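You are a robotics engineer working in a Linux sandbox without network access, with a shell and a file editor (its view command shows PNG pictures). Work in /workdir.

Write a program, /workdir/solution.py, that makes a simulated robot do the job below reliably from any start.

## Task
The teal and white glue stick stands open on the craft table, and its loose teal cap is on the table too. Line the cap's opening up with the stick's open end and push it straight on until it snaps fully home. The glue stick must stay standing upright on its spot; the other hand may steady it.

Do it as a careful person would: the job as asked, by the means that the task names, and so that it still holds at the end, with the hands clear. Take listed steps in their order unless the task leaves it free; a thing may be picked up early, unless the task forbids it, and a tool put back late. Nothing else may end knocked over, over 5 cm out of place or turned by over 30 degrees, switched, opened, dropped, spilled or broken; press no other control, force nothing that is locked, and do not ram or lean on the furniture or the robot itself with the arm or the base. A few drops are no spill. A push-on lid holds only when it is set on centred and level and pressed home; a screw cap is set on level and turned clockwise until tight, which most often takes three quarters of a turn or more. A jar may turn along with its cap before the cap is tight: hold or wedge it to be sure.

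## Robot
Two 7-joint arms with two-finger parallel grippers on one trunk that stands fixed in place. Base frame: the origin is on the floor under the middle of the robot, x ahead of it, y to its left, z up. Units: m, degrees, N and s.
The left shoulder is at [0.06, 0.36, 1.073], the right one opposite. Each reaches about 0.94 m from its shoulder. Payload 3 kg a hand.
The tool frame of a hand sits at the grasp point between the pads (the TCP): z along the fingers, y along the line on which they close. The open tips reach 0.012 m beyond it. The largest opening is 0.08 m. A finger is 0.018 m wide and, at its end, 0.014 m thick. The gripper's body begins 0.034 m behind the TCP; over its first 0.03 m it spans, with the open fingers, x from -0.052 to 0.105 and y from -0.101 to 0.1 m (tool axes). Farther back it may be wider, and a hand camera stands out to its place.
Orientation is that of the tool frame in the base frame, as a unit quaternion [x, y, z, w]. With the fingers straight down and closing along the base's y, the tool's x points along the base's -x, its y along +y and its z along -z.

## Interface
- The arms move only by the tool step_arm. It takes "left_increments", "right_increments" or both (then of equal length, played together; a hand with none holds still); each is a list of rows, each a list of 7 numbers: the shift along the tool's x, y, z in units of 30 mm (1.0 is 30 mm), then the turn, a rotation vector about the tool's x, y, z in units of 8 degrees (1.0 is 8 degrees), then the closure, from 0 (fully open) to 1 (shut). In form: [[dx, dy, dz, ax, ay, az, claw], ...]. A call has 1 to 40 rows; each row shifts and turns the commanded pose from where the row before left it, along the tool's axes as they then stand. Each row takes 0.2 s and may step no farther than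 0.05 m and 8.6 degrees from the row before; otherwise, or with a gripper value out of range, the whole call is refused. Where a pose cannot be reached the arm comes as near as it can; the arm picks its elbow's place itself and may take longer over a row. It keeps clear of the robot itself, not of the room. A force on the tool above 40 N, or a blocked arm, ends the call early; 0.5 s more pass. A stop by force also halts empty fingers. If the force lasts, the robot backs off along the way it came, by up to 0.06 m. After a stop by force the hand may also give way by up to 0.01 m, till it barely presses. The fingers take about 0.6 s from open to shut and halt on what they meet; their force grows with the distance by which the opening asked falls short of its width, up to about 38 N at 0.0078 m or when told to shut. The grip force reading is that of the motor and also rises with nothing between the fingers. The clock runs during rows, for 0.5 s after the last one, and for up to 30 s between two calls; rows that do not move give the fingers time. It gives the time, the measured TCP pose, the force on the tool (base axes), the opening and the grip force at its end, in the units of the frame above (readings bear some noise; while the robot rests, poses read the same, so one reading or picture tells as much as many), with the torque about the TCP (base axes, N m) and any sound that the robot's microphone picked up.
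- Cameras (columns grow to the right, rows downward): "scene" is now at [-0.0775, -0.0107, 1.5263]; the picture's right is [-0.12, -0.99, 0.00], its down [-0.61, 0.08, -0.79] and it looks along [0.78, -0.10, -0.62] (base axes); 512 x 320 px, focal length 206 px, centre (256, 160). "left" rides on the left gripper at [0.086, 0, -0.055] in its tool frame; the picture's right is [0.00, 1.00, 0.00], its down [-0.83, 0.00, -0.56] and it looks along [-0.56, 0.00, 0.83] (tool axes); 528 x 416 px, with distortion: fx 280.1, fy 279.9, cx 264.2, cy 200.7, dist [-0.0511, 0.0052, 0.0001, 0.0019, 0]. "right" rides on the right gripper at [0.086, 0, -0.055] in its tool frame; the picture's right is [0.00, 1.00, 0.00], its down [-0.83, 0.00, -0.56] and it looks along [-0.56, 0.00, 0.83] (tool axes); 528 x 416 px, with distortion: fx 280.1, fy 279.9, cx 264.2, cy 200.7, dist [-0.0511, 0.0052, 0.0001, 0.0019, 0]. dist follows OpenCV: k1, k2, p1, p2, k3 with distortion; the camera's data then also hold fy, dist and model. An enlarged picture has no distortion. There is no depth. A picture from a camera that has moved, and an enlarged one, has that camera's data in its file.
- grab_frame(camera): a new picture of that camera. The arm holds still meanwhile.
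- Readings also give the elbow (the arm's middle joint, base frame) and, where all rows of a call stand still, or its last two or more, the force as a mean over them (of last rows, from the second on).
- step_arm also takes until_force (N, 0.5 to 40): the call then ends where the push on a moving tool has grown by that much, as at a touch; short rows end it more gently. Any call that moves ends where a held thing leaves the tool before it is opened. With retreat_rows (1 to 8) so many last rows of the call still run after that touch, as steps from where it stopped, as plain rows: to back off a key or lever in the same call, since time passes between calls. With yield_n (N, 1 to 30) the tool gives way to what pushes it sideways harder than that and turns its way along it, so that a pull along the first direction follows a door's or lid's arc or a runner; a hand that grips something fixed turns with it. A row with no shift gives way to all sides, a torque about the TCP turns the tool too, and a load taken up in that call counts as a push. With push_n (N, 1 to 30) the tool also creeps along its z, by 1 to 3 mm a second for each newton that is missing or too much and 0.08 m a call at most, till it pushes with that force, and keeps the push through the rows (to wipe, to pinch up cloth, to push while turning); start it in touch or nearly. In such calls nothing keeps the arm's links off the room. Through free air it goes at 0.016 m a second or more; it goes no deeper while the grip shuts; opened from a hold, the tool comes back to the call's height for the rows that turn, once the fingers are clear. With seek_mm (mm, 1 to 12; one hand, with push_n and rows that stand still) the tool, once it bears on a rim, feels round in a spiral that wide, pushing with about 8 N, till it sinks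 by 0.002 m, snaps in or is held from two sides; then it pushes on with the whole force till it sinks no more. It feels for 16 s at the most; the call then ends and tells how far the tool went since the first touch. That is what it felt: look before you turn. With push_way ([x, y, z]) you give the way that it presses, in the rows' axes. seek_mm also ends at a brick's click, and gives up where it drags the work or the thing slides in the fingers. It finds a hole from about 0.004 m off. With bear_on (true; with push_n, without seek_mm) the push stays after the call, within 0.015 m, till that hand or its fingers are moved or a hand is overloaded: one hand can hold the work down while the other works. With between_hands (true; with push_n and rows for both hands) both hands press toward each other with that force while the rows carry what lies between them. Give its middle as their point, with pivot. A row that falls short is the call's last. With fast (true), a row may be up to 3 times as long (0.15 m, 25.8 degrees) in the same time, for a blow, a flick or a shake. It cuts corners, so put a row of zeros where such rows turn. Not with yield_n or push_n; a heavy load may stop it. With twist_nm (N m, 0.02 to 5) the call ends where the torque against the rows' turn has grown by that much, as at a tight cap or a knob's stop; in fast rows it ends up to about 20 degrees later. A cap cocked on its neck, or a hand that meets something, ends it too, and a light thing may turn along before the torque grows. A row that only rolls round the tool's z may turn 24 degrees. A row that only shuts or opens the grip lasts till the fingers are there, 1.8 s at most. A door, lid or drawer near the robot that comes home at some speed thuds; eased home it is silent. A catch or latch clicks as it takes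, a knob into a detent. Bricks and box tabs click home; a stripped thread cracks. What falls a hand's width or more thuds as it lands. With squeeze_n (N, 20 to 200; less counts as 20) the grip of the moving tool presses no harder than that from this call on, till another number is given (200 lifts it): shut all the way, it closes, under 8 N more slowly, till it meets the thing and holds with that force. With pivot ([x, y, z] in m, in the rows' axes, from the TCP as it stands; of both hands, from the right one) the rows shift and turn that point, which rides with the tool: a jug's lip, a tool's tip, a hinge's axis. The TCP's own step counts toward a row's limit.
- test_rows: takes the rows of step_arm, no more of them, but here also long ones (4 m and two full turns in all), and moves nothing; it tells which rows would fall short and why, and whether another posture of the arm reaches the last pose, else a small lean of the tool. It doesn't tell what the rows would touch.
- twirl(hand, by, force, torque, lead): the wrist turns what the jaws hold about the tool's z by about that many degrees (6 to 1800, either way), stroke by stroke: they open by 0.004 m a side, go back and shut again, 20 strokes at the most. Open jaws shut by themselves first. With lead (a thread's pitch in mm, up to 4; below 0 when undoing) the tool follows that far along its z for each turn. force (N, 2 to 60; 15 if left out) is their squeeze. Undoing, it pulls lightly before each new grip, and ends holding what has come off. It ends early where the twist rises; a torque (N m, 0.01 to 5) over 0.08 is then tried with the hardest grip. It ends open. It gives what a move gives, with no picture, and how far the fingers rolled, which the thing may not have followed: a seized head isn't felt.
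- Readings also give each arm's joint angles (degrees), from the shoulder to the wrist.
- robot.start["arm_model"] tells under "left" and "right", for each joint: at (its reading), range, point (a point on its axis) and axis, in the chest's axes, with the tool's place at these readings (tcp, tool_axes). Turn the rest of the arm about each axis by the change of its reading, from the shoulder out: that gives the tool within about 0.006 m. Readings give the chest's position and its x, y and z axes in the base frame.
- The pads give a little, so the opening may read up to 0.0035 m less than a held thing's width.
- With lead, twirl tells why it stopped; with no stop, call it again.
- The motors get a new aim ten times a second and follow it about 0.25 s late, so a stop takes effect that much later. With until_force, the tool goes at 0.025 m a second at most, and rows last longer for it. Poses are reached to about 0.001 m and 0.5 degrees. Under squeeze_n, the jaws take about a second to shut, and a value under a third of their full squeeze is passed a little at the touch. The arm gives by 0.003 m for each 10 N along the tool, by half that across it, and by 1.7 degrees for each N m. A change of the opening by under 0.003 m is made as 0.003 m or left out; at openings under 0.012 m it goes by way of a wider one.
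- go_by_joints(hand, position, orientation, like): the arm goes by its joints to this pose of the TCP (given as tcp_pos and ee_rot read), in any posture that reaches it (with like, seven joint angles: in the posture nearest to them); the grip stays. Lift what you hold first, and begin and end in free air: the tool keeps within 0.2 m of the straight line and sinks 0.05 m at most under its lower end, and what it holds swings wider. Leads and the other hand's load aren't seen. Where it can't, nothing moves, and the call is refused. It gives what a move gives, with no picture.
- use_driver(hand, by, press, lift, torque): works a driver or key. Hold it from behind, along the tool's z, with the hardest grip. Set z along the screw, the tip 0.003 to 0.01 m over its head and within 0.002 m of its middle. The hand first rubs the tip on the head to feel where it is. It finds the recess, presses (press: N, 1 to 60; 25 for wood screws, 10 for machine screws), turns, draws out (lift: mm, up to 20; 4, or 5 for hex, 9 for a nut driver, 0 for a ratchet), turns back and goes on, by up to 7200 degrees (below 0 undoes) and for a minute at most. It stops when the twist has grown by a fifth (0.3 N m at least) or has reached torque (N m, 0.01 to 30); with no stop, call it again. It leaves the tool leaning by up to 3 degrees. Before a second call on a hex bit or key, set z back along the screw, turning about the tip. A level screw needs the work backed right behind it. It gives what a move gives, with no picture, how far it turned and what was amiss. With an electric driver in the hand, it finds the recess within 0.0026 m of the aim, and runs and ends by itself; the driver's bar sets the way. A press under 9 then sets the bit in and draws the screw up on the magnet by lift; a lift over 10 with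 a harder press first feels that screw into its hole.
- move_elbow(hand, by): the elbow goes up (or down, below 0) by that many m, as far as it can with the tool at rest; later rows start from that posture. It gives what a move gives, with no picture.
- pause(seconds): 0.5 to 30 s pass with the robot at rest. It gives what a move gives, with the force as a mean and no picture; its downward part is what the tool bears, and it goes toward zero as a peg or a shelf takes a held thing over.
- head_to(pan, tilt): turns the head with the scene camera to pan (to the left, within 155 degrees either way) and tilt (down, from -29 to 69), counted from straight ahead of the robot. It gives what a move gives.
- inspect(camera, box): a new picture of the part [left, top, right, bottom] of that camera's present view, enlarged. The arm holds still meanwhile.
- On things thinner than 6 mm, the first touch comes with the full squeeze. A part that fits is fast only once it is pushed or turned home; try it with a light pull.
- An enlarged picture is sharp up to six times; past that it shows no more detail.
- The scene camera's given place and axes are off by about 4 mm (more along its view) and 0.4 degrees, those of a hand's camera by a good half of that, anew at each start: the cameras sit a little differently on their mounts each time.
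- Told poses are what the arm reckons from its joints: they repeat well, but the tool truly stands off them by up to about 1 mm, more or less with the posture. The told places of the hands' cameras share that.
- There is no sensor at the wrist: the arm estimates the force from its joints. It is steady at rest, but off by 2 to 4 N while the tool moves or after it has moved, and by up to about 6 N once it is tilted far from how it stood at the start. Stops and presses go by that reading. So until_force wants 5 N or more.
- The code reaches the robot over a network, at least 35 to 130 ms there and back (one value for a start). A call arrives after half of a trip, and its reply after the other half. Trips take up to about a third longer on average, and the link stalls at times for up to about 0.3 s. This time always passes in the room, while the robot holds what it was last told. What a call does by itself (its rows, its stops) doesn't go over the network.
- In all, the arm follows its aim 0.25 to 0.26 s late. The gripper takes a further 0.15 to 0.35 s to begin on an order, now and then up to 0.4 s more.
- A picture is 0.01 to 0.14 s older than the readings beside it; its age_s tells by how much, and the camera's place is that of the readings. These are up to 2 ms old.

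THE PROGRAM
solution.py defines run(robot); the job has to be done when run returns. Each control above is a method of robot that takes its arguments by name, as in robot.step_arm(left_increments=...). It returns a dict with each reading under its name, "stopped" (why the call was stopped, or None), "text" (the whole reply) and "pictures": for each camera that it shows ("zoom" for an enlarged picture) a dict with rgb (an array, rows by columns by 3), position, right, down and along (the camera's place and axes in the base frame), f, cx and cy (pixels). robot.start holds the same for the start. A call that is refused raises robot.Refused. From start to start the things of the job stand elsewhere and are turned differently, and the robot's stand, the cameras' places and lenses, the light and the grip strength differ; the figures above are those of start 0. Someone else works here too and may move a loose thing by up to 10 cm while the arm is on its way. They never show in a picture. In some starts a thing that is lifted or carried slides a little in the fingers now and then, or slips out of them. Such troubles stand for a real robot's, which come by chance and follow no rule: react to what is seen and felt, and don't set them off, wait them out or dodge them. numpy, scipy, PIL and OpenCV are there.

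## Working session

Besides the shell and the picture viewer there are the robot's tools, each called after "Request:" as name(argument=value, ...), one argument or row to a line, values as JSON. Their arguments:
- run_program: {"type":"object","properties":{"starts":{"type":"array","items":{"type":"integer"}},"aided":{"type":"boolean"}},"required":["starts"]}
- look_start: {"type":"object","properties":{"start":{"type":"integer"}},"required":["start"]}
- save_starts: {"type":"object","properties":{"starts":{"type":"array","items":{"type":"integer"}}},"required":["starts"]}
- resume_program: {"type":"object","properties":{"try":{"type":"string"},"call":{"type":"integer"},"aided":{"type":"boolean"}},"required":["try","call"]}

Start 0 reads:
time_s: 0.0
left_tcp_pos: [0.6309, 0.2106, 1.1076]
left_ee_rot: [0.0, 1.0, 0.0, 0.0]
left_contact_force: [0.0, 0.0, 0.0]
left_torque: [0.0, 0.0, 0.0]
left_opening: 0.0799
left_finger_force: 0.0
left_joint angles: [10.0, 5.9, 4.9, 105.6, -0.5, 68.5, 15.0]
left_elbow: [0.1709, 0.333, 1.3792]
right_tcp_pos: [0.5348, -0.3421, 1.093]
right_ee_rot: [0.0, 1.0, 0.0, 0.0]
right_contact_force: [0.0, 0.0, 0.0]
right_torque: [0.0, 0.0, 0.0]
right_opening: 0.0799
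right_finger_force: 0.0
right_joint angles: [1.6, -13.3, 0.5, 130.1, 0.1, 63.2, 2.1]
right_elbow: [0.067, -0.3588, 1.4001]
chest position: [0.0, 0.0002, 1.0729]
chest axes: [[1.0, -0.0002, 0.0], [0.0002, 1.0, 0.0], [0.0, 0.0, 1.0]]
head pan, tilt: [-7.0, 38.1]
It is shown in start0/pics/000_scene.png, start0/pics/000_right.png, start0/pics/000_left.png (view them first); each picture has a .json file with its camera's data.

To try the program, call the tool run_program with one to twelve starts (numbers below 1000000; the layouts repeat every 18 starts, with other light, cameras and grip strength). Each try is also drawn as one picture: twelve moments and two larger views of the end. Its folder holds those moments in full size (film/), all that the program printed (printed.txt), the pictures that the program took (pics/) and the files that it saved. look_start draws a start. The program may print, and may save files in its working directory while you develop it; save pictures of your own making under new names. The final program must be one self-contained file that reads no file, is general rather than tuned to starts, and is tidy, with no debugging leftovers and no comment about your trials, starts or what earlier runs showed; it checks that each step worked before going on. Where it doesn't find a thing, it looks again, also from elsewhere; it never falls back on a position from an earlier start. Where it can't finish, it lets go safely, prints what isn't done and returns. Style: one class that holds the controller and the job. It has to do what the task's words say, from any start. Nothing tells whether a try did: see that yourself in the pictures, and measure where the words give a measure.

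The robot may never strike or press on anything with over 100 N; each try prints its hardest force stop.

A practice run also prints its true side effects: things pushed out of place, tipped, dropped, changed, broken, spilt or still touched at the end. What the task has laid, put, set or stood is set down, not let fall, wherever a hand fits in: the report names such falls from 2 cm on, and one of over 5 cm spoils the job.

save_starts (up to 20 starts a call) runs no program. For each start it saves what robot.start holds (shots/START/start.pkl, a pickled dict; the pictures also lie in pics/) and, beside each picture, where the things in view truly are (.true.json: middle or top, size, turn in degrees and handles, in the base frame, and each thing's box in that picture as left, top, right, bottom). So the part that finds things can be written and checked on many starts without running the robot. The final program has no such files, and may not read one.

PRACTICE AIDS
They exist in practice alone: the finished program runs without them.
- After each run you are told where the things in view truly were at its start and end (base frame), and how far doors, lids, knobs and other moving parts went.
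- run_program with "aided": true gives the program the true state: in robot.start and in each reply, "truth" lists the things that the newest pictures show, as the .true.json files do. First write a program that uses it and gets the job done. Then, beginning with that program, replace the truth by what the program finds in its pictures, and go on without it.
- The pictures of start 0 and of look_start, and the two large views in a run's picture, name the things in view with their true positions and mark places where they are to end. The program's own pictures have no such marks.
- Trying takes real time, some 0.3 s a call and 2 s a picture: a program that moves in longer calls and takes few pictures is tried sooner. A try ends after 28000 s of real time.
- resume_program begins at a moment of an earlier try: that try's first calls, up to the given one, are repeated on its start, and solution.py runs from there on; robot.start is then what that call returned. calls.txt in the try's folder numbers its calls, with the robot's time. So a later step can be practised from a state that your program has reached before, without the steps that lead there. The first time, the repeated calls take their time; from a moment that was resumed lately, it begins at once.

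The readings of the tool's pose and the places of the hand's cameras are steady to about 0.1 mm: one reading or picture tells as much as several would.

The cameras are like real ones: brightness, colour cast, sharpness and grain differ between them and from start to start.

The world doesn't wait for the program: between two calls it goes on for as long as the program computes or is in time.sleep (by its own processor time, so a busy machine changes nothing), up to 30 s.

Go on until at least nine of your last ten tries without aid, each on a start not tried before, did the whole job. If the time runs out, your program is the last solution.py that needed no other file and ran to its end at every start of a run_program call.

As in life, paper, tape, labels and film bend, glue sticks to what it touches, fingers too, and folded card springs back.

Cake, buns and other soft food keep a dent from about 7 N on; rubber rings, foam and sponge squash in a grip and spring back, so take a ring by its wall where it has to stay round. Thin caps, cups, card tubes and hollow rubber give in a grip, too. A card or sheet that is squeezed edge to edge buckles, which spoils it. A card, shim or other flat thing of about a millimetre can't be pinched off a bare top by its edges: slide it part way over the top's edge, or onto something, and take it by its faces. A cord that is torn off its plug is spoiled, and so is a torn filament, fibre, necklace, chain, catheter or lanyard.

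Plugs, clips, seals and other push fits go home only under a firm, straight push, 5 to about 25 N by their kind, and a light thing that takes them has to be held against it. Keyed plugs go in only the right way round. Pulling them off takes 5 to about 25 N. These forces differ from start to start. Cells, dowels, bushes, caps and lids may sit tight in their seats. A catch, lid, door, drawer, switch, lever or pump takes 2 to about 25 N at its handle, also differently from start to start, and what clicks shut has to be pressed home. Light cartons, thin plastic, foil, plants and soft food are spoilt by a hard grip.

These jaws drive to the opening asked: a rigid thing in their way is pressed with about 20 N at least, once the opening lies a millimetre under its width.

```bash
cd /workdir; ls -laR . | head -50; cat start0/pics/*.json; nproc; python3 --version
```

```text
.:
total 16
drwxr-xr-x  4 agent agent 4096 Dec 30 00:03 .
drwxr-xr-x 22 root  root  4096 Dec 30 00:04 ..
drwxr-xr-x  2 agent agent 4096 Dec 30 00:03 pics
drwxr-xr-x  3 agent agent 4096 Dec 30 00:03 start0

./pics:
total 8
drwxr-xr-x 2 agent agent 4096 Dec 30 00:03 .
drwxr-xr-x 4 agent agent 4096 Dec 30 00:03 ..

./start0:
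total 12
drwxr-xr-x 3 agent agent 4096 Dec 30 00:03 .
drwxr-xr-x 4 agent agent 4096 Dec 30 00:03 ..
drwxr-xr-x 2 agent agent 4096 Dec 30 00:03 pics

./start0/pics:
total 868
drwxr-xr-x 2 agent agent   4096 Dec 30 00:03 .
drwxr-xr-x 3 agent agent   4096 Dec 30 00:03 ..
-rw-r--r-- 1 agent agent    273 Jan  1  1970 000_left.json
-rw-r--r-- 1 agent agent 314578 Jan  1  1970 000_left.png
-rw-r--r-- 1 agent agent    274 Jan  1  1970 000_right.json
-rw-r--r-- 1 agent agent 287461 Jan  1  1970 000_right.png
-rw-r--r-- 1 agent agent    201 Jan  1  1970 000_scene.json
-rw-r--r-- 1 agent agent 261847 Jan  1  1970 000_scene.png
{"position": [0.5457, 0.2106, 1.1621], "right": [0.0001, 1.0, 0.0002], "down": [0.8265, -0.0003, 0.5629], "along": [0.5629, 0.0001, -0.8265], "f": 280.1, "cx": 264.2, "cy": 200.7, "fy": 279.9, "dist": [-0.0511, 0.0052, 0.0001, 0.0019, 0], "model": "radial", "age_s": 0.047}{"position": [0.4492, -0.3421, 1.1481], "right": [0.0001, 1.0, 0.0001], "down": [0.8268, -0.0001, 0.5626], "along": [0.5626, 0.0001, -0.8268], "f": 280.1, "cx": 264.2, "cy": 200.7, "fy": 279.9, "dist": [-0.0511, 0.0052, 0.0001, 0.0019, 0], "model": "radial", "age_s": 0.034}{"position": [-0.0775, -0.0107, 1.5263], "right": [-0.1225, -0.9925, 0.0], "down": [-0.6127, 0.0756, -0.7867], "along": [0.7807, -0.0964, -0.6174], "f": 205.5, "cx": 256.0, "cy": 160.0, "age_s": 0.053}2
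Python 3.13.15
```

View /workdir/start0/pics/000_scene.png

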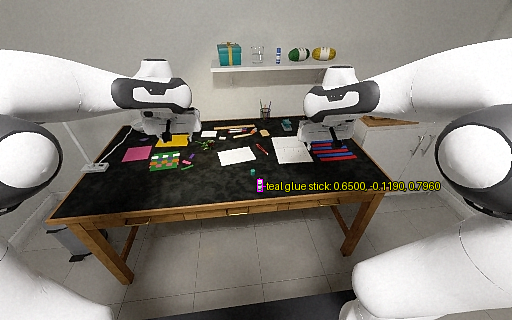

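View /workdir/start0/pics/000_right.png

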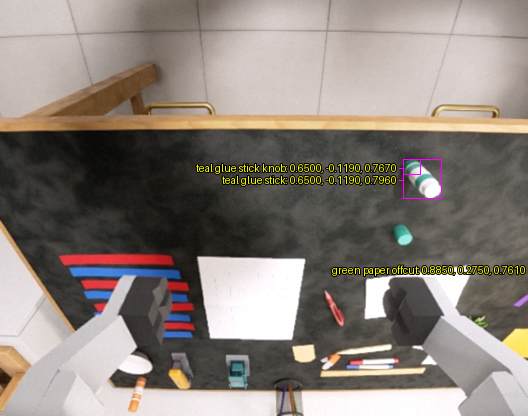

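View /workdir/start0/pics/000_left.png

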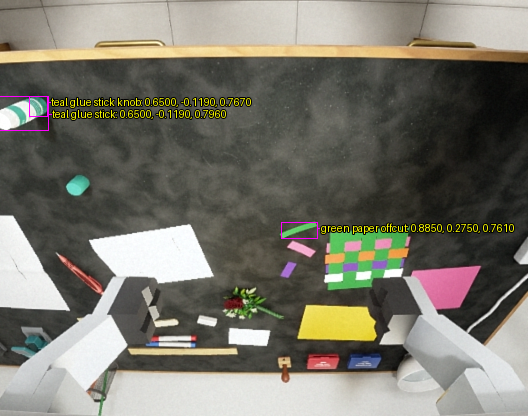

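Request:
save_starts(
  starts=[0,1,2,3,4,5,6,7,8,9,10,11,12,13,14,15,16,17],
)

```text
shots/0: start.pkl, pics/000_scene.true.json, pics/000_right.true.json, pics/000_left.true.json
shots/1: start.pkl, pics/000_scene.true.json, pics/000_right.true.json, pics/000_left.true.json
shots/2: start.pkl, pics/000_scene.true.json, pics/000_right.true.json, pics/000_left.true.json
shots/3: start.pkl, pics/000_scene.true.json, pics/000_right.true.json, pics/000_left.true.json
shots/4: start.pkl, pics/000_scene.true.json, pics/000_right.true.json, pics/000_left.true.json
shots/5: start.pkl, pics/000_scene.true.json, pics/000_right.true.json, pics/000_left.true.json
shots/6: start.pkl, pics/000_scene.true.json, pics/000_right.true.json, pics/000_left.true.json
shots/7: start.pkl, pics/000_scene.true.json, pics/000_right.true.json, pics/000_left.true.json
shots/8: start.pkl, pics/000_scene.true.json, pics/000_right.true.json, pics/000_left.true.json
shots/9: start.pkl, pics/000_scene.true.json, pics/000_right.true.json, pics/000_left.true.json
shots/10: start.pkl, pics/000_scene.true.json, pics/000_right.true.json, pics/000_left.true.json
shots/11: start.pkl, pics/000_scene.true.json, pics/000_right.true.json, pics/000_left.true.json
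shots/12: start.pkl, pics/000_scene.true.json, pics/000_right.true.json, pics/000_left.true.json
shots/13: start.pkl, pics/000_scene.true.json, pics/000_right.true.json, pics/000_left.true.json
shots/14: start.pkl, pics/000_scene.true.json, pics/000_right.true.json, pics/000_left.true.json
shots/15: start.pkl, pics/000_scene.true.json, pics/000_right.true.json, pics/000_left.true.json
shots/16: start.pkl, pics/000_scene.true.json, pics/000_right.true.json, pics/000_left.true.json
shots/17: start.pkl, pics/000_scene.true.json, pics/000_right.true.json, pics/000_left.true.json
```

```bash
cd /workdir; ls shots/0 shots/0/pics; cat shots/0/pics/*.true.json; python3 -c "
import pickle
d=pickle.load(open('shots/0/start.pkl','rb'))
for k,v in d.items():
    if k=='pictures':
        for c,p in v.items(): print(c,{a:(b if a!='rgb' else b.shape) for a,b in p.items()})
    else: print(k,repr(v))
"
```

```text
shots/0:
pics
start.pkl

shots/0/pics:
000_left.json
000_left.png
000_left.true.json
000_right.json
000_right.png
000_right.true.json
000_scene.json
000_scene.png
000_scene.true.json
{"time_s": 0.0, "things": [{"name": "teal glue stick", "centre": [0.65, -0.119, 0.796], "size": [0.025, 0.025, 0.072], "yaw": 94.0, "tilt": 0, "foot_top_z": [0.76, 0.832], "box": [-7, 96, 48, 130]}, {"name": "teal glue stick knob", "centre": [0.65, -0.119, 0.767], "handles": [[0.65, -0.119, 0.766]], "moves": "turns", "axis": [0.0, 0.0, 1.0], "pivot": [0.65, -0.119, 0.76], "now": -0.0, "shut_open": [0.0, 540.0], "box": [29, 96, 47, 116]}, {"name": "green paper offcut", "centre": [0.885, 0.275, 0.761], "corners": [[0.906, 0.246, 0.762], [0.876, 0.309, 0.761], [0.865, 0.304, 0.761], [0.895, 0.241, 0.762]], "top_z": 0.762, "own_corners": [[0.865, 0.304, 0.761], [0.895, 0.241, 0.762], [0.906, 0.246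, 0.762], [0.876, 0.309, 0.761]], "lies_open": 1.0, "box": [281, 222, 317, 238]}]}{"time_s": 0.0, "things": [{"name": "teal glue stick", "centre": [0.65, -0.119, 0.796], "size": [0.025, 0.025, 0.072], "yaw": 94.0, "tilt": 0, "foot_top_z": [0.76, 0.832], "box": [403, 159, 441, 198]}, {"name": "teal glue stick knob", "centre": [0.65, -0.119, 0.767], "handles": [[0.65, -0.119, 0.766]], "moves": "turns", "axis": [0.0, 0.0, 1.0], "pivot": [0.65, -0.119, 0.76], "now": -0.0, "shut_open": [0.0, 540.0], "box": [403, 159, 420, 174]}, {"name": "green paper offcut", "centre": [0.885, 0.275, 0.761], "corners": [[0.906, 0.246, 0.762], [0.876, 0.309, 0.761], [0.865, 0.304, 0.761], [0.895, 0.241, 0.762]], "top_z": 0.762, "own_corners": [[0.865, 0.304, 0.761], [0.895, 0.241, 0.762], [0.906, 0.246, 0.762], [0.876, 0.309, 0.761]], "lies_open": 1.0, "box": [539, 268, 548, 275]}]}{"time_s": 0.0, "things": [{"name": "teal glue stick", "centre": [0.65, -0.119, 0.796], "size": [0.025, 0.025, 0.072], "yaw": 94.0, "tilt": 0, "foot_top_z": [0.76, 0.832], "box": [257, 179, 262, 191]}, {"name": "teal glue stick knob", "centre": [0.65, -0.119, 0.767], "handles": [[0.65, -0.119, 0.766]], "moves": "turns", "axis": [0.0, 0.0, 1.0], "pivot": [0.65, -0.119, 0.76], "now": -0.0, "shut_open": [0.0, 540.0]}, {"name": "green paper offcut", "centre": [0.885, 0.275, 0.761], "corners": [[0.906, 0.246, 0.762], [0.876, 0.309, 0.761], [0.865, 0.304, 0.761], [0.895, 0.241, 0.762]], "top_z": 0.762, "own_corners": [[0.865, 0.304, 0.761], [0.895, 0.241, 0.762], [0.906, 0.246, 0.762], [0.876, 0.309, 0.761]], "lies_open": 1.0}]}stopped None
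text 'time_s: 0.0\nleft_tcp_pos: [0.6309, 0.2106, 1.1076]\nleft_ee_rot: [0.0, 1.0, 0.0, 0.0]\nleft_contact_force: [0.0, 0.0, 0.0]\nleft_torque: [0.0, 0.0, 0.0]\nleft_opening: 0.0799\nleft_finger_force: 0.0\nleft_joint angles: [10.0, 5.9, 4.9, 105.6, -0.5, 68.5, 15.0]\nleft_elbow: [0.1709, 0.333, 1.3792]\nright_tcp_pos: [0.5348, -0.3421, 1.093]\nright_ee_rot: [0.0, 1.0, 0.0, 0.0]\nright_contact_force: [0.0, 0.0, 0.0]\nright_torque: [0.0, 0.0, 0.0]\nright_opening: 0.0799\nright_finger_force: 0.0\nright_joint angles: [1.6, -13.3, 0.5, 130.1, 0.1, 63.2, 2.1]\nright_elbow: [0.067, -0.3588, 1.4001]\nchest position: [0.0, 0.0002, 1.0729]\nchest axes: [[1.0, -0.0002, 0.0], [0.0002, 1.0, 0.0], [0.0, 0.0, 1.0]]\nhead pan, tilt: [-7.0, 38.1]'
time_s 0.0
left_tcp_pos [0.6309, 0.2106, 1.1076]
left_ee_rot [0.0, 1.0, 0.0, 0.0]
left_contact_force [0.0, 0.0, 0.0]
left_torque [0.0, 0.0, 0.0]
left_opening 0.0799
left_finger_force 0.0
left_joint angles [10.0, 5.9, 4.9, 105.6, -0.5, 68.5, 15.0]
left_elbow [0.1709, 0.333, 1.3792]
right_tcp_pos [0.5348, -0.3421, 1.093]
right_ee_rot [0.0, 1.0, 0.0, 0.0]
right_contact_force [0.0, 0.0, 0.0]
right_torque [0.0, 0.0, 0.0]
right_opening 0.0799
right_finger_force 0.0
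right_joint angles [1.6, -13.3, 0.5, 130.1, 0.1, 63.2, 2.1]
right_elbow [0.067, -0.3588, 1.4001]
chest position [0.0, 0.0002, 1.0729]
chest axes [[1.0, -0.0002, 0.0], [0.0002, 1.0, 0.0], [0.0, 0.0, 1.0]]
head pan, tilt [-7.0, 38.1]
scene {'position': array([-0.0775, -0.0107,  1.5263]), 'right': array([-0.1225, -0.9925,  0.    ]), 'down': array([-0.6127,  0.0756, -0.7867]), 'along': array([ 0.7807, -0.0964, -0.6174]), 'f': 205.5, 'cx': 256.0, 'cy': 160.0, 'age_s': 0.053, 'rgb': (320, 512, 3)}
right {'position': array([ 0.4492, -0.3421,  1.1481]), 'right': array([1.e-04, 1.e+00, 1.e-04]), 'down': array([ 8.268e-01, -1.000e-04,  5.626e-01]), 'along': array([ 5.626e-01,  1.000e-04, -8.268e-01]), 'f': 280.1, 'cx': 264.2, 'cy': 200.7, 'fy': 279.9, 'dist': array([-0.0511,  0.0052,  0.0001,  0.0019,  0.    ]), 'model': 'radial', 'age_s': 0.034, 'rgb': (416, 528, 3)}
left {'position': array([0.5457, 0.2106, 1.1621]), 'right': array([1.e-04, 1.e+00, 2.e-04]), 'down': array([ 8.265e-01, -3.000e-04,  5.629e-01]), 'along': array([ 5.629e-01,  1.000e-04, -8.265e-01]), 'f': 280.1, 'cx': 264.2, 'cy': 200.7, 'fy': 279.9, 'dist': array([-0.0511,  0.0052,  0.0001,  0.0019,  0.    ]), 'model': 'radial', 'age_s': 0.047, 'rgb': (416, 528, 3)}
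arm_model {'left': {'at': [10.0, 5.91, 4.87, 105.63, -0.54, 68.49, 15.04], 'range': [[-164.0, 164.0], [-99.0, 99.0], [-164.0, 164.0], [6.0, 174.0], [-164.0, 164.0], [-33.0, 179.0], [-209.0, 119.0]], 'point': [[0.06, 0.36, 0.0], [0.06, 0.36, 0.0], [0.092, 0.3544, 0.3143], [0.1713, 0.3333, 0.3059], [0.5458, 0.2335, 0.2418], [0.5458, 0.2335, 0.2418], [0.6307, 0.2106, 0.1347]], 'axis': [[0.0, 0.0, -1.0], [0.1737, 0.9848, 0.0], [-0.1014, 0.0179, -0.9947], [0.2562, 0.9666, -0.0087], [-0.8984, 0.2414, 0.3668], [0.2595, 0.9657, 0.0], [0.0002, 0.0, 1.0]], 'slides': [False, False, False, False, False, False, False], 'tcp': [0.6307, 0.2106, 0.0347], 'tool_axes': [[-1.0, 0.0, 0.0002], [0.0, 1.0, 0.0], [-0.0002, 0.0, -1.0]]}, 'right': {'at': [1.64, -13.33, 0.51, 130.12, 0.11, 63.22, 2.1], 'range': [[-164.0, 164.0], [-99.0, 99.0], [-164.0, 164.0], [6.0, 174.0], [-164.0, 164.0], [-33.0, 179.0], [-209.0, 119.0]], 'point': [[0.06, -0.36, 0.0], [0.06, -0.36, 0.0], [-0.0128, -0.3621, 0.3075], [0.0674, -0.3591, 0.3265], [0.4471, -0.3451, 0.227], [0.4471, -0.3451, 0.227], [0.535, -0.3419, 0.12]], 'axis': [[0.0, 0.0, 1.0], [-0.0287, 0.9996, 0.0], [-0.2304, -0.0066, 0.9731], [-0.0373, 0.9993, -0.0021], [0.892, 0.0324, -0.4508], [-0.0364, 0.9993, -0.0003], [-0.0003, -0.0003, -1.0]], 'slides': [False, False, False, False, False, False, False], 'tcp': [0.535, -0.3419, 0.02], 'tool_axes': [[-1.0, 0.0002, 0.0003], [0.0002, 1.0, -0.0003], [-0.0003, -0.0003, -1.0]]}}
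```

```bash
cd /workdir; python3 -c "
import pickle,json,numpy as np
from PIL import Image
for s in range(18):
    d=pickle.load(open(f'shots/{s}/start.pkl','rb'))
    th={}
    for c in ['scene','left','right']:
        for t in json.load(open(f'shots/{s}/pics/000_{c}.true.json'))['things']:
            th[t['name']]=t
    print(s,d['left_tcp_pos'],d['right_tcp_pos'],d['left_ee_rot'],d['right_ee_rot'],d['head pan, tilt'],d['chest position'])
    for n,t in th.items():
        print('    ',n,t['centre'],t.get('size'),t.get('yaw'),t.get('foot_top_z'))
for k in range(3):
    W=Image.new('RGB',(512*3,416*6))
    for i in range(6):
        s=k*6+i
        d=pickle.load(open(f'shots/{s}/start.pkl','rb'))
        for j,c in enumerate(['left','scene','right']):
            W.paste(Image.fromarray(d['pictures'][c]['rgb']),(j*512,i*416))
    W.save(f'pics/sheet{k}.png')
"
```

```text
0 [0.6309, 0.2106, 1.1076] [0.5348, -0.3421, 1.093] [0.0, 1.0, 0.0, 0.0] [0.0, 1.0, 0.0, 0.0] [-7.0, 38.1] [0.0, 0.0002, 1.0729]
     teal glue stick [0.65, -0.119, 0.796] [0.025, 0.025, 0.072] 94.0 [0.76, 0.832]
     teal glue stick knob [0.65, -0.119, 0.767] None None None
     green paper offcut [0.885, 0.275, 0.761] None None None
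1 [0.5962, 0.134, 1.0876] [0.508, -0.2832, 1.0669] [0.0, 1.0, 0.0, 0.0] [0.0, 1.0, -0.001, -0.001] [-24.7, 38.5] [0.0, -0.0001, 1.073]
     teal glue stick [0.733, -0.073, 0.796] [0.025, 0.025, 0.072] 22.0 [0.76, 0.832]
     teal glue stick knob [0.733, -0.073, 0.767] None None None
     lamp head [0.934, 0.357, 1.208] None None None
     glue stick cap [0.78, -0.1, 0.773] [0.025, 0.025, 0.026] -90.0 [0.76, 0.786]
2 [0.5677, 0.3215, 1.0606] [0.6698, -0.1754, 1.0544] [0.0, 1.0, 0.0, 0.0] [0.0, 1.0, 0.0, 0.0] [-11.3, 42.8] [-0.0001, 0.0002, 1.073]
     teal glue stick [0.633, 0.131, 0.796] [0.025, 0.025, 0.072] -20.0 [0.76, 0.832]
     glue stick cap [0.78, -0.1, 0.773] [0.025, 0.025, 0.026] -90.0 [0.76, 0.786]
     teal glue stick knob [0.633, 0.131, 0.767] None None None
     lamp head [0.934, 0.357, 1.208] None None None
     green paper offcut [0.885, 0.275, 0.761] None None None
     middle table drawer [0.77, 0.0, 0.66] None None None
     folded white sheet [0.964, -0.012, 0.762] None None None
3 [0.4765, 0.4054, 1.0283] [0.4799, -0.0677, 1.0174] [0.0, 1.0, 0.0, 0.001] [0.0, 1.0, -0.001, 0.0] [10.3, 45.2] [0.0, 0.0001, 1.073]
     teal glue stick [0.794, 0.344, 0.796] [0.025, 0.025, 0.072] -89.0 [0.76, 0.832]
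     glue stick cap [0.78, -0.1, 0.773] [0.025, 0.025, 0.026] -90.0 [0.76, 0.786]
     teal glue stick knob [0.794, 0.344, 0.767] None None None
4 [0.5422, 0.2286, 1.0505] [0.6259, -0.1971, 1.0954] [0.0, 1.0, 0.0, 0.0] [0.0, 1.0, 0.0, 0.0] [-8.7, 50.4] [-0.0001, 0.0, 1.0729]
     teal glue stick [0.812, 0.077, 0.796] [0.025, 0.025, 0.072] -108.0 [0.76, 0.832]
     glue stick cap [0.78, -0.15, 0.773] [0.025, 0.025, 0.026] -90.0 [0.76, 0.786]
     teal glue stick knob [0.812, 0.077, 0.767] None None None
     lamp head [0.934, 0.307, 1.208] None None None
     green paper offcut [0.885, 0.225, 0.761] None None None
5 [0.6616, 0.1805, 1.0085] [0.5006, -0.3015, 1.096] [0.0, 1.0, 0.0, 0.0] [0.0, 1.0, 0.0, 0.0] [-15.7, 41.1] [-0.0001, -0.0001, 1.0731]
     teal glue stick [0.722, -0.057, 0.796] [0.025, 0.025, 0.072] -135.0 [0.76, 0.832]
     teal glue stick knob [0.722, -0.057, 0.767] None None None
     glue stick cap [0.78, -0.05, 0.773] [0.025, 0.025, 0.026] -90.0 [0.76, 0.786]
     green paper offcut [0.885, 0.325, 0.761] None None None
     middle table drawer [0.77, 0.05, 0.66] None None None
     pink paper offcut [0.935, 0.335, 0.761] None None None
     lamp head [0.934, 0.407, 1.208] None None None
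     folded white sheet [0.964, 0.038, 0.762] None None None
     purple paper offcut [0.995, 0.312, 0.761] None None None
6 [0.54, 0.3303, 1.0393] [0.5781, -0.1114, 1.1062] [0.0, 1.0, 0.0, 0.001] [0.0, 1.0, 0.0, 0.0] [5.6, 45.1] [-0.0002, -0.0001, 1.073]
     teal glue stick [0.816, 0.299, 0.796] [0.025, 0.025, 0.072] -26.0 [0.76, 0.832]
     glue stick cap [0.78, -0.1, 0.773] [0.025, 0.025, 0.026] -90.0 [0.76, 0.786]
     teal glue stick knob [0.816, 0.299, 0.767] None None None
     lamp head [0.934, 0.357, 1.208] None None None
     green paper offcut [0.885, 0.275, 0.761] None None None
7 [0.5395, 0.2673, 1.0202] [0.6593, -0.1152, 1.0121] [-0.001, 1.0, 0.001, -0.001] [0.0, 1.0, 0.0, 0.001] [-13.1, 51.4] [-0.0, 0.0, 1.0731]
     teal glue stick [0.79, 0.226, 0.796] [0.025, 0.025, 0.072] -160.0 [0.76, 0.832]
     glue stick cap [0.78, -0.1, 0.773] [0.025, 0.025, 0.026] -90.0 [0.76, 0.786]
     teal glue stick knob [0.79, 0.226, 0.767] None None None
     middle table drawer [0.77, 0.0, 0.66] None None None
     folded white sheet [0.964, -0.012, 0.762] None None None
     green paper offcut [0.885, 0.275, 0.761] None None None
     red mechanical pencil [1.004, -0.187, 0.764] [0.018, 0.012, 0.13] 114.0 [0.754, 0.774]
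     lamp head [0.934, 0.357, 1.208] None None None
8 [0.5057, 0.2897, 1.0857] [0.5526, -0.2434, 1.0454] [0.0, 1.0, 0.0, -0.001] [0.0, 1.0, 0.0, 0.0] [-9.3, 38.7] [0.0001, 0.0001, 1.0731]
     teal glue stick [0.887, 0.17, 0.796] [0.025, 0.025, 0.072] -170.0 [0.76, 0.832]
     glue stick cap [0.78, -0.15, 0.773] [0.025, 0.025, 0.026] -90.0 [0.76, 0.786]
     lamp head [0.934, 0.307, 1.208] None None None
9 [0.4666, 0.2571, 1.1093] [0.6393, -0.2049, 1.0794] [0.0, 1.0, 0.001, 0.0] [0.0, 1.0, 0.0, 0.0] [-14.0, 52.3] [0.0002, 0.0, 1.0729]
     teal glue stick [0.751, 0.152, 0.796] [0.025, 0.025, 0.072] 75.0 [0.76, 0.832]
     glue stick cap [0.78, -0.15, 0.773] [0.025, 0.025, 0.026] -90.0 [0.76, 0.786]
10 [0.5174, 0.2717, 1.098] [0.5064, -0.146, 1.062] [0.0, 1.0, 0.0, 0.0] [0.0, 1.0, 0.0, 0.0] [-9.4, 27.6] [0.0, -0.0, 1.073]
     teal glue stick [0.813, 0.104, 0.796] [0.025, 0.025, 0.072] -175.0 [0.76, 0.832]
     glue stick cap [0.78, -0.15, 0.773] [0.025, 0.025, 0.026] -90.0 [0.76, 0.786]
     lamp head [0.934, 0.307, 1.208] None None None
11 [0.6354, 0.1898, 1.0658] [0.5716, -0.3057, 1.0372] [0.0, 1.0, 0.0, 0.0] [0.0, 1.0, 0.0, 0.0] [0.9, 37.8] [0.0001, 0.0001, 1.0729]
     teal glue stick [0.646, -0.046, 0.796] [0.025, 0.025, 0.072] 165.0 [0.76, 0.832]
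     lamp head [0.884, 0.357, 1.208] None None None
     glue stick cap [0.73, -0.1, 0.773] [0.025, 0.025, 0.026] -90.0 [0.76, 0.786]
     green paper offcut [0.835, 0.275, 0.761] None None None
     teal glue stick knob [0.646, -0.046, 0.767] None None None
     pink paper offcut [0.885, 0.285, 0.761] None None None
     purple paper offcut [0.945, 0.262, 0.761] None None None
     right table drawer [0.72, -0.49, 0.66] None None None
     pink woven strip [0.875, 0.415, 0.76] None None None
12 [0.5311, 0.173, 1.0606] [0.4493, -0.2918, 1.1105] [0.0, 1.0, 0.0, 0.0] [0.0, 1.0, 0.001, 0.001] [-5.8, 35.4] [-0.0, -0.0, 1.0729]
     teal glue stick [0.713, -0.082, 0.796] [0.025, 0.025, 0.072] -8.0 [0.76, 0.832]
     teal glue stick knob [0.713, -0.082, 0.767] None None None
13 [0.5126, 0.4092, 1.0711] [0.643, -0.1375, 1.1099] [0.0, 1.0, 0.0, 0.0] [-0.001, 1.0, 0.0, 0.0] [-8.5, 44.2] [-0.0, -0.0001, 1.0729]
     teal glue stick [0.841, 0.292, 0.796] [0.025, 0.025, 0.072] 61.0 [0.76, 0.832]
     glue stick cap [0.78, -0.1, 0.773] [0.025, 0.025, 0.026] -90.0 [0.76, 0.786]
     lamp head [0.934, 0.357, 1.208] None None None
14 [0.5321, 0.2209, 1.1181] [0.5139, -0.201, 1.0463] [0.0, 1.0, -0.001, 0.001] [0.0, 1.0, 0.001, 0.0] [-1.9, 45.4] [-0.0, 0.0, 1.0728]
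     teal glue stick [0.62, 0.156, 0.796] [0.025, 0.025, 0.072] 73.0 [0.76, 0.832]
     teal glue stick knob [0.62, 0.156, 0.767] None None None
     glue stick cap [0.78, -0.15, 0.773] [0.025, 0.025, 0.026] -90.0 [0.76, 0.786]
     lamp head [0.934, 0.307, 1.208] None None None
15 [0.5362, 0.1312, 1.0542] [0.6071, -0.3417, 1.0892] [0.001, 1.0, 0.0, 0.0] [-0.001, 1.0, 0.0, 0.0] [-24.4, 43.5] [0.0, -0.0001, 1.073]
     teal glue stick [0.848, -0.102, 0.796] [0.025, 0.025, 0.072] -104.0 [0.76, 0.832]
     glue stick cap [0.78, -0.05, 0.773] [0.025, 0.025, 0.026] -90.0 [0.76, 0.786]
16 [0.5046, 0.3479, 1.0641] [0.5983, -0.1584, 1.1177] [0.001, 1.0, 0.001, -0.001] [0.001, 1.0, 0.0, 0.0] [0.3, 41.9] [-0.0002, 0.0, 1.073]
     teal glue stick [0.707, 0.269, 0.796] [0.025, 0.025, 0.072] -83.0 [0.76, 0.832]
     teal glue stick knob [0.707, 0.269, 0.767] None None None
     glue stick cap [0.73, -0.05, 0.773] [0.025, 0.025, 0.026] -90.0 [0.76, 0.786]
     lamp head [0.884, 0.407, 1.208] None None None
     green paper offcut [0.835, 0.325, 0.761] None None None
17 [0.5026, 0.3052, 1.0613] [0.6288, -0.1499, 1.0446] [0.0, 1.0, 0.0, 0.001] [0.0, 1.0, 0.0, 0.0] [0.9, 26.0] [0.0001, -0.0, 1.0729]
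     teal glue stick [0.827, 0.264, 0.796] [0.025, 0.025, 0.072] 5.0 [0.76, 0.832]
     glue stick cap [0.73, -0.05, 0.773] [0.025, 0.025, 0.026] -90.0 [0.76, 0.786]
     lamp head [0.884, 0.407, 1.208] None None None
     red mechanical pencil [0.954, -0.137, 0.764] [0.018, 0.012, 0.13] 114.0 [0.754, 0.774]
     teal glue stick knob [0.827, 0.264, 0.767] None None None
     folded white sheet [0.914, 0.038, 0.762] None None None
     middle table drawer [0.72, 0.05, 0.66] None None None
     green paper offcut [0.835, 0.325, 0.761] None None None
```

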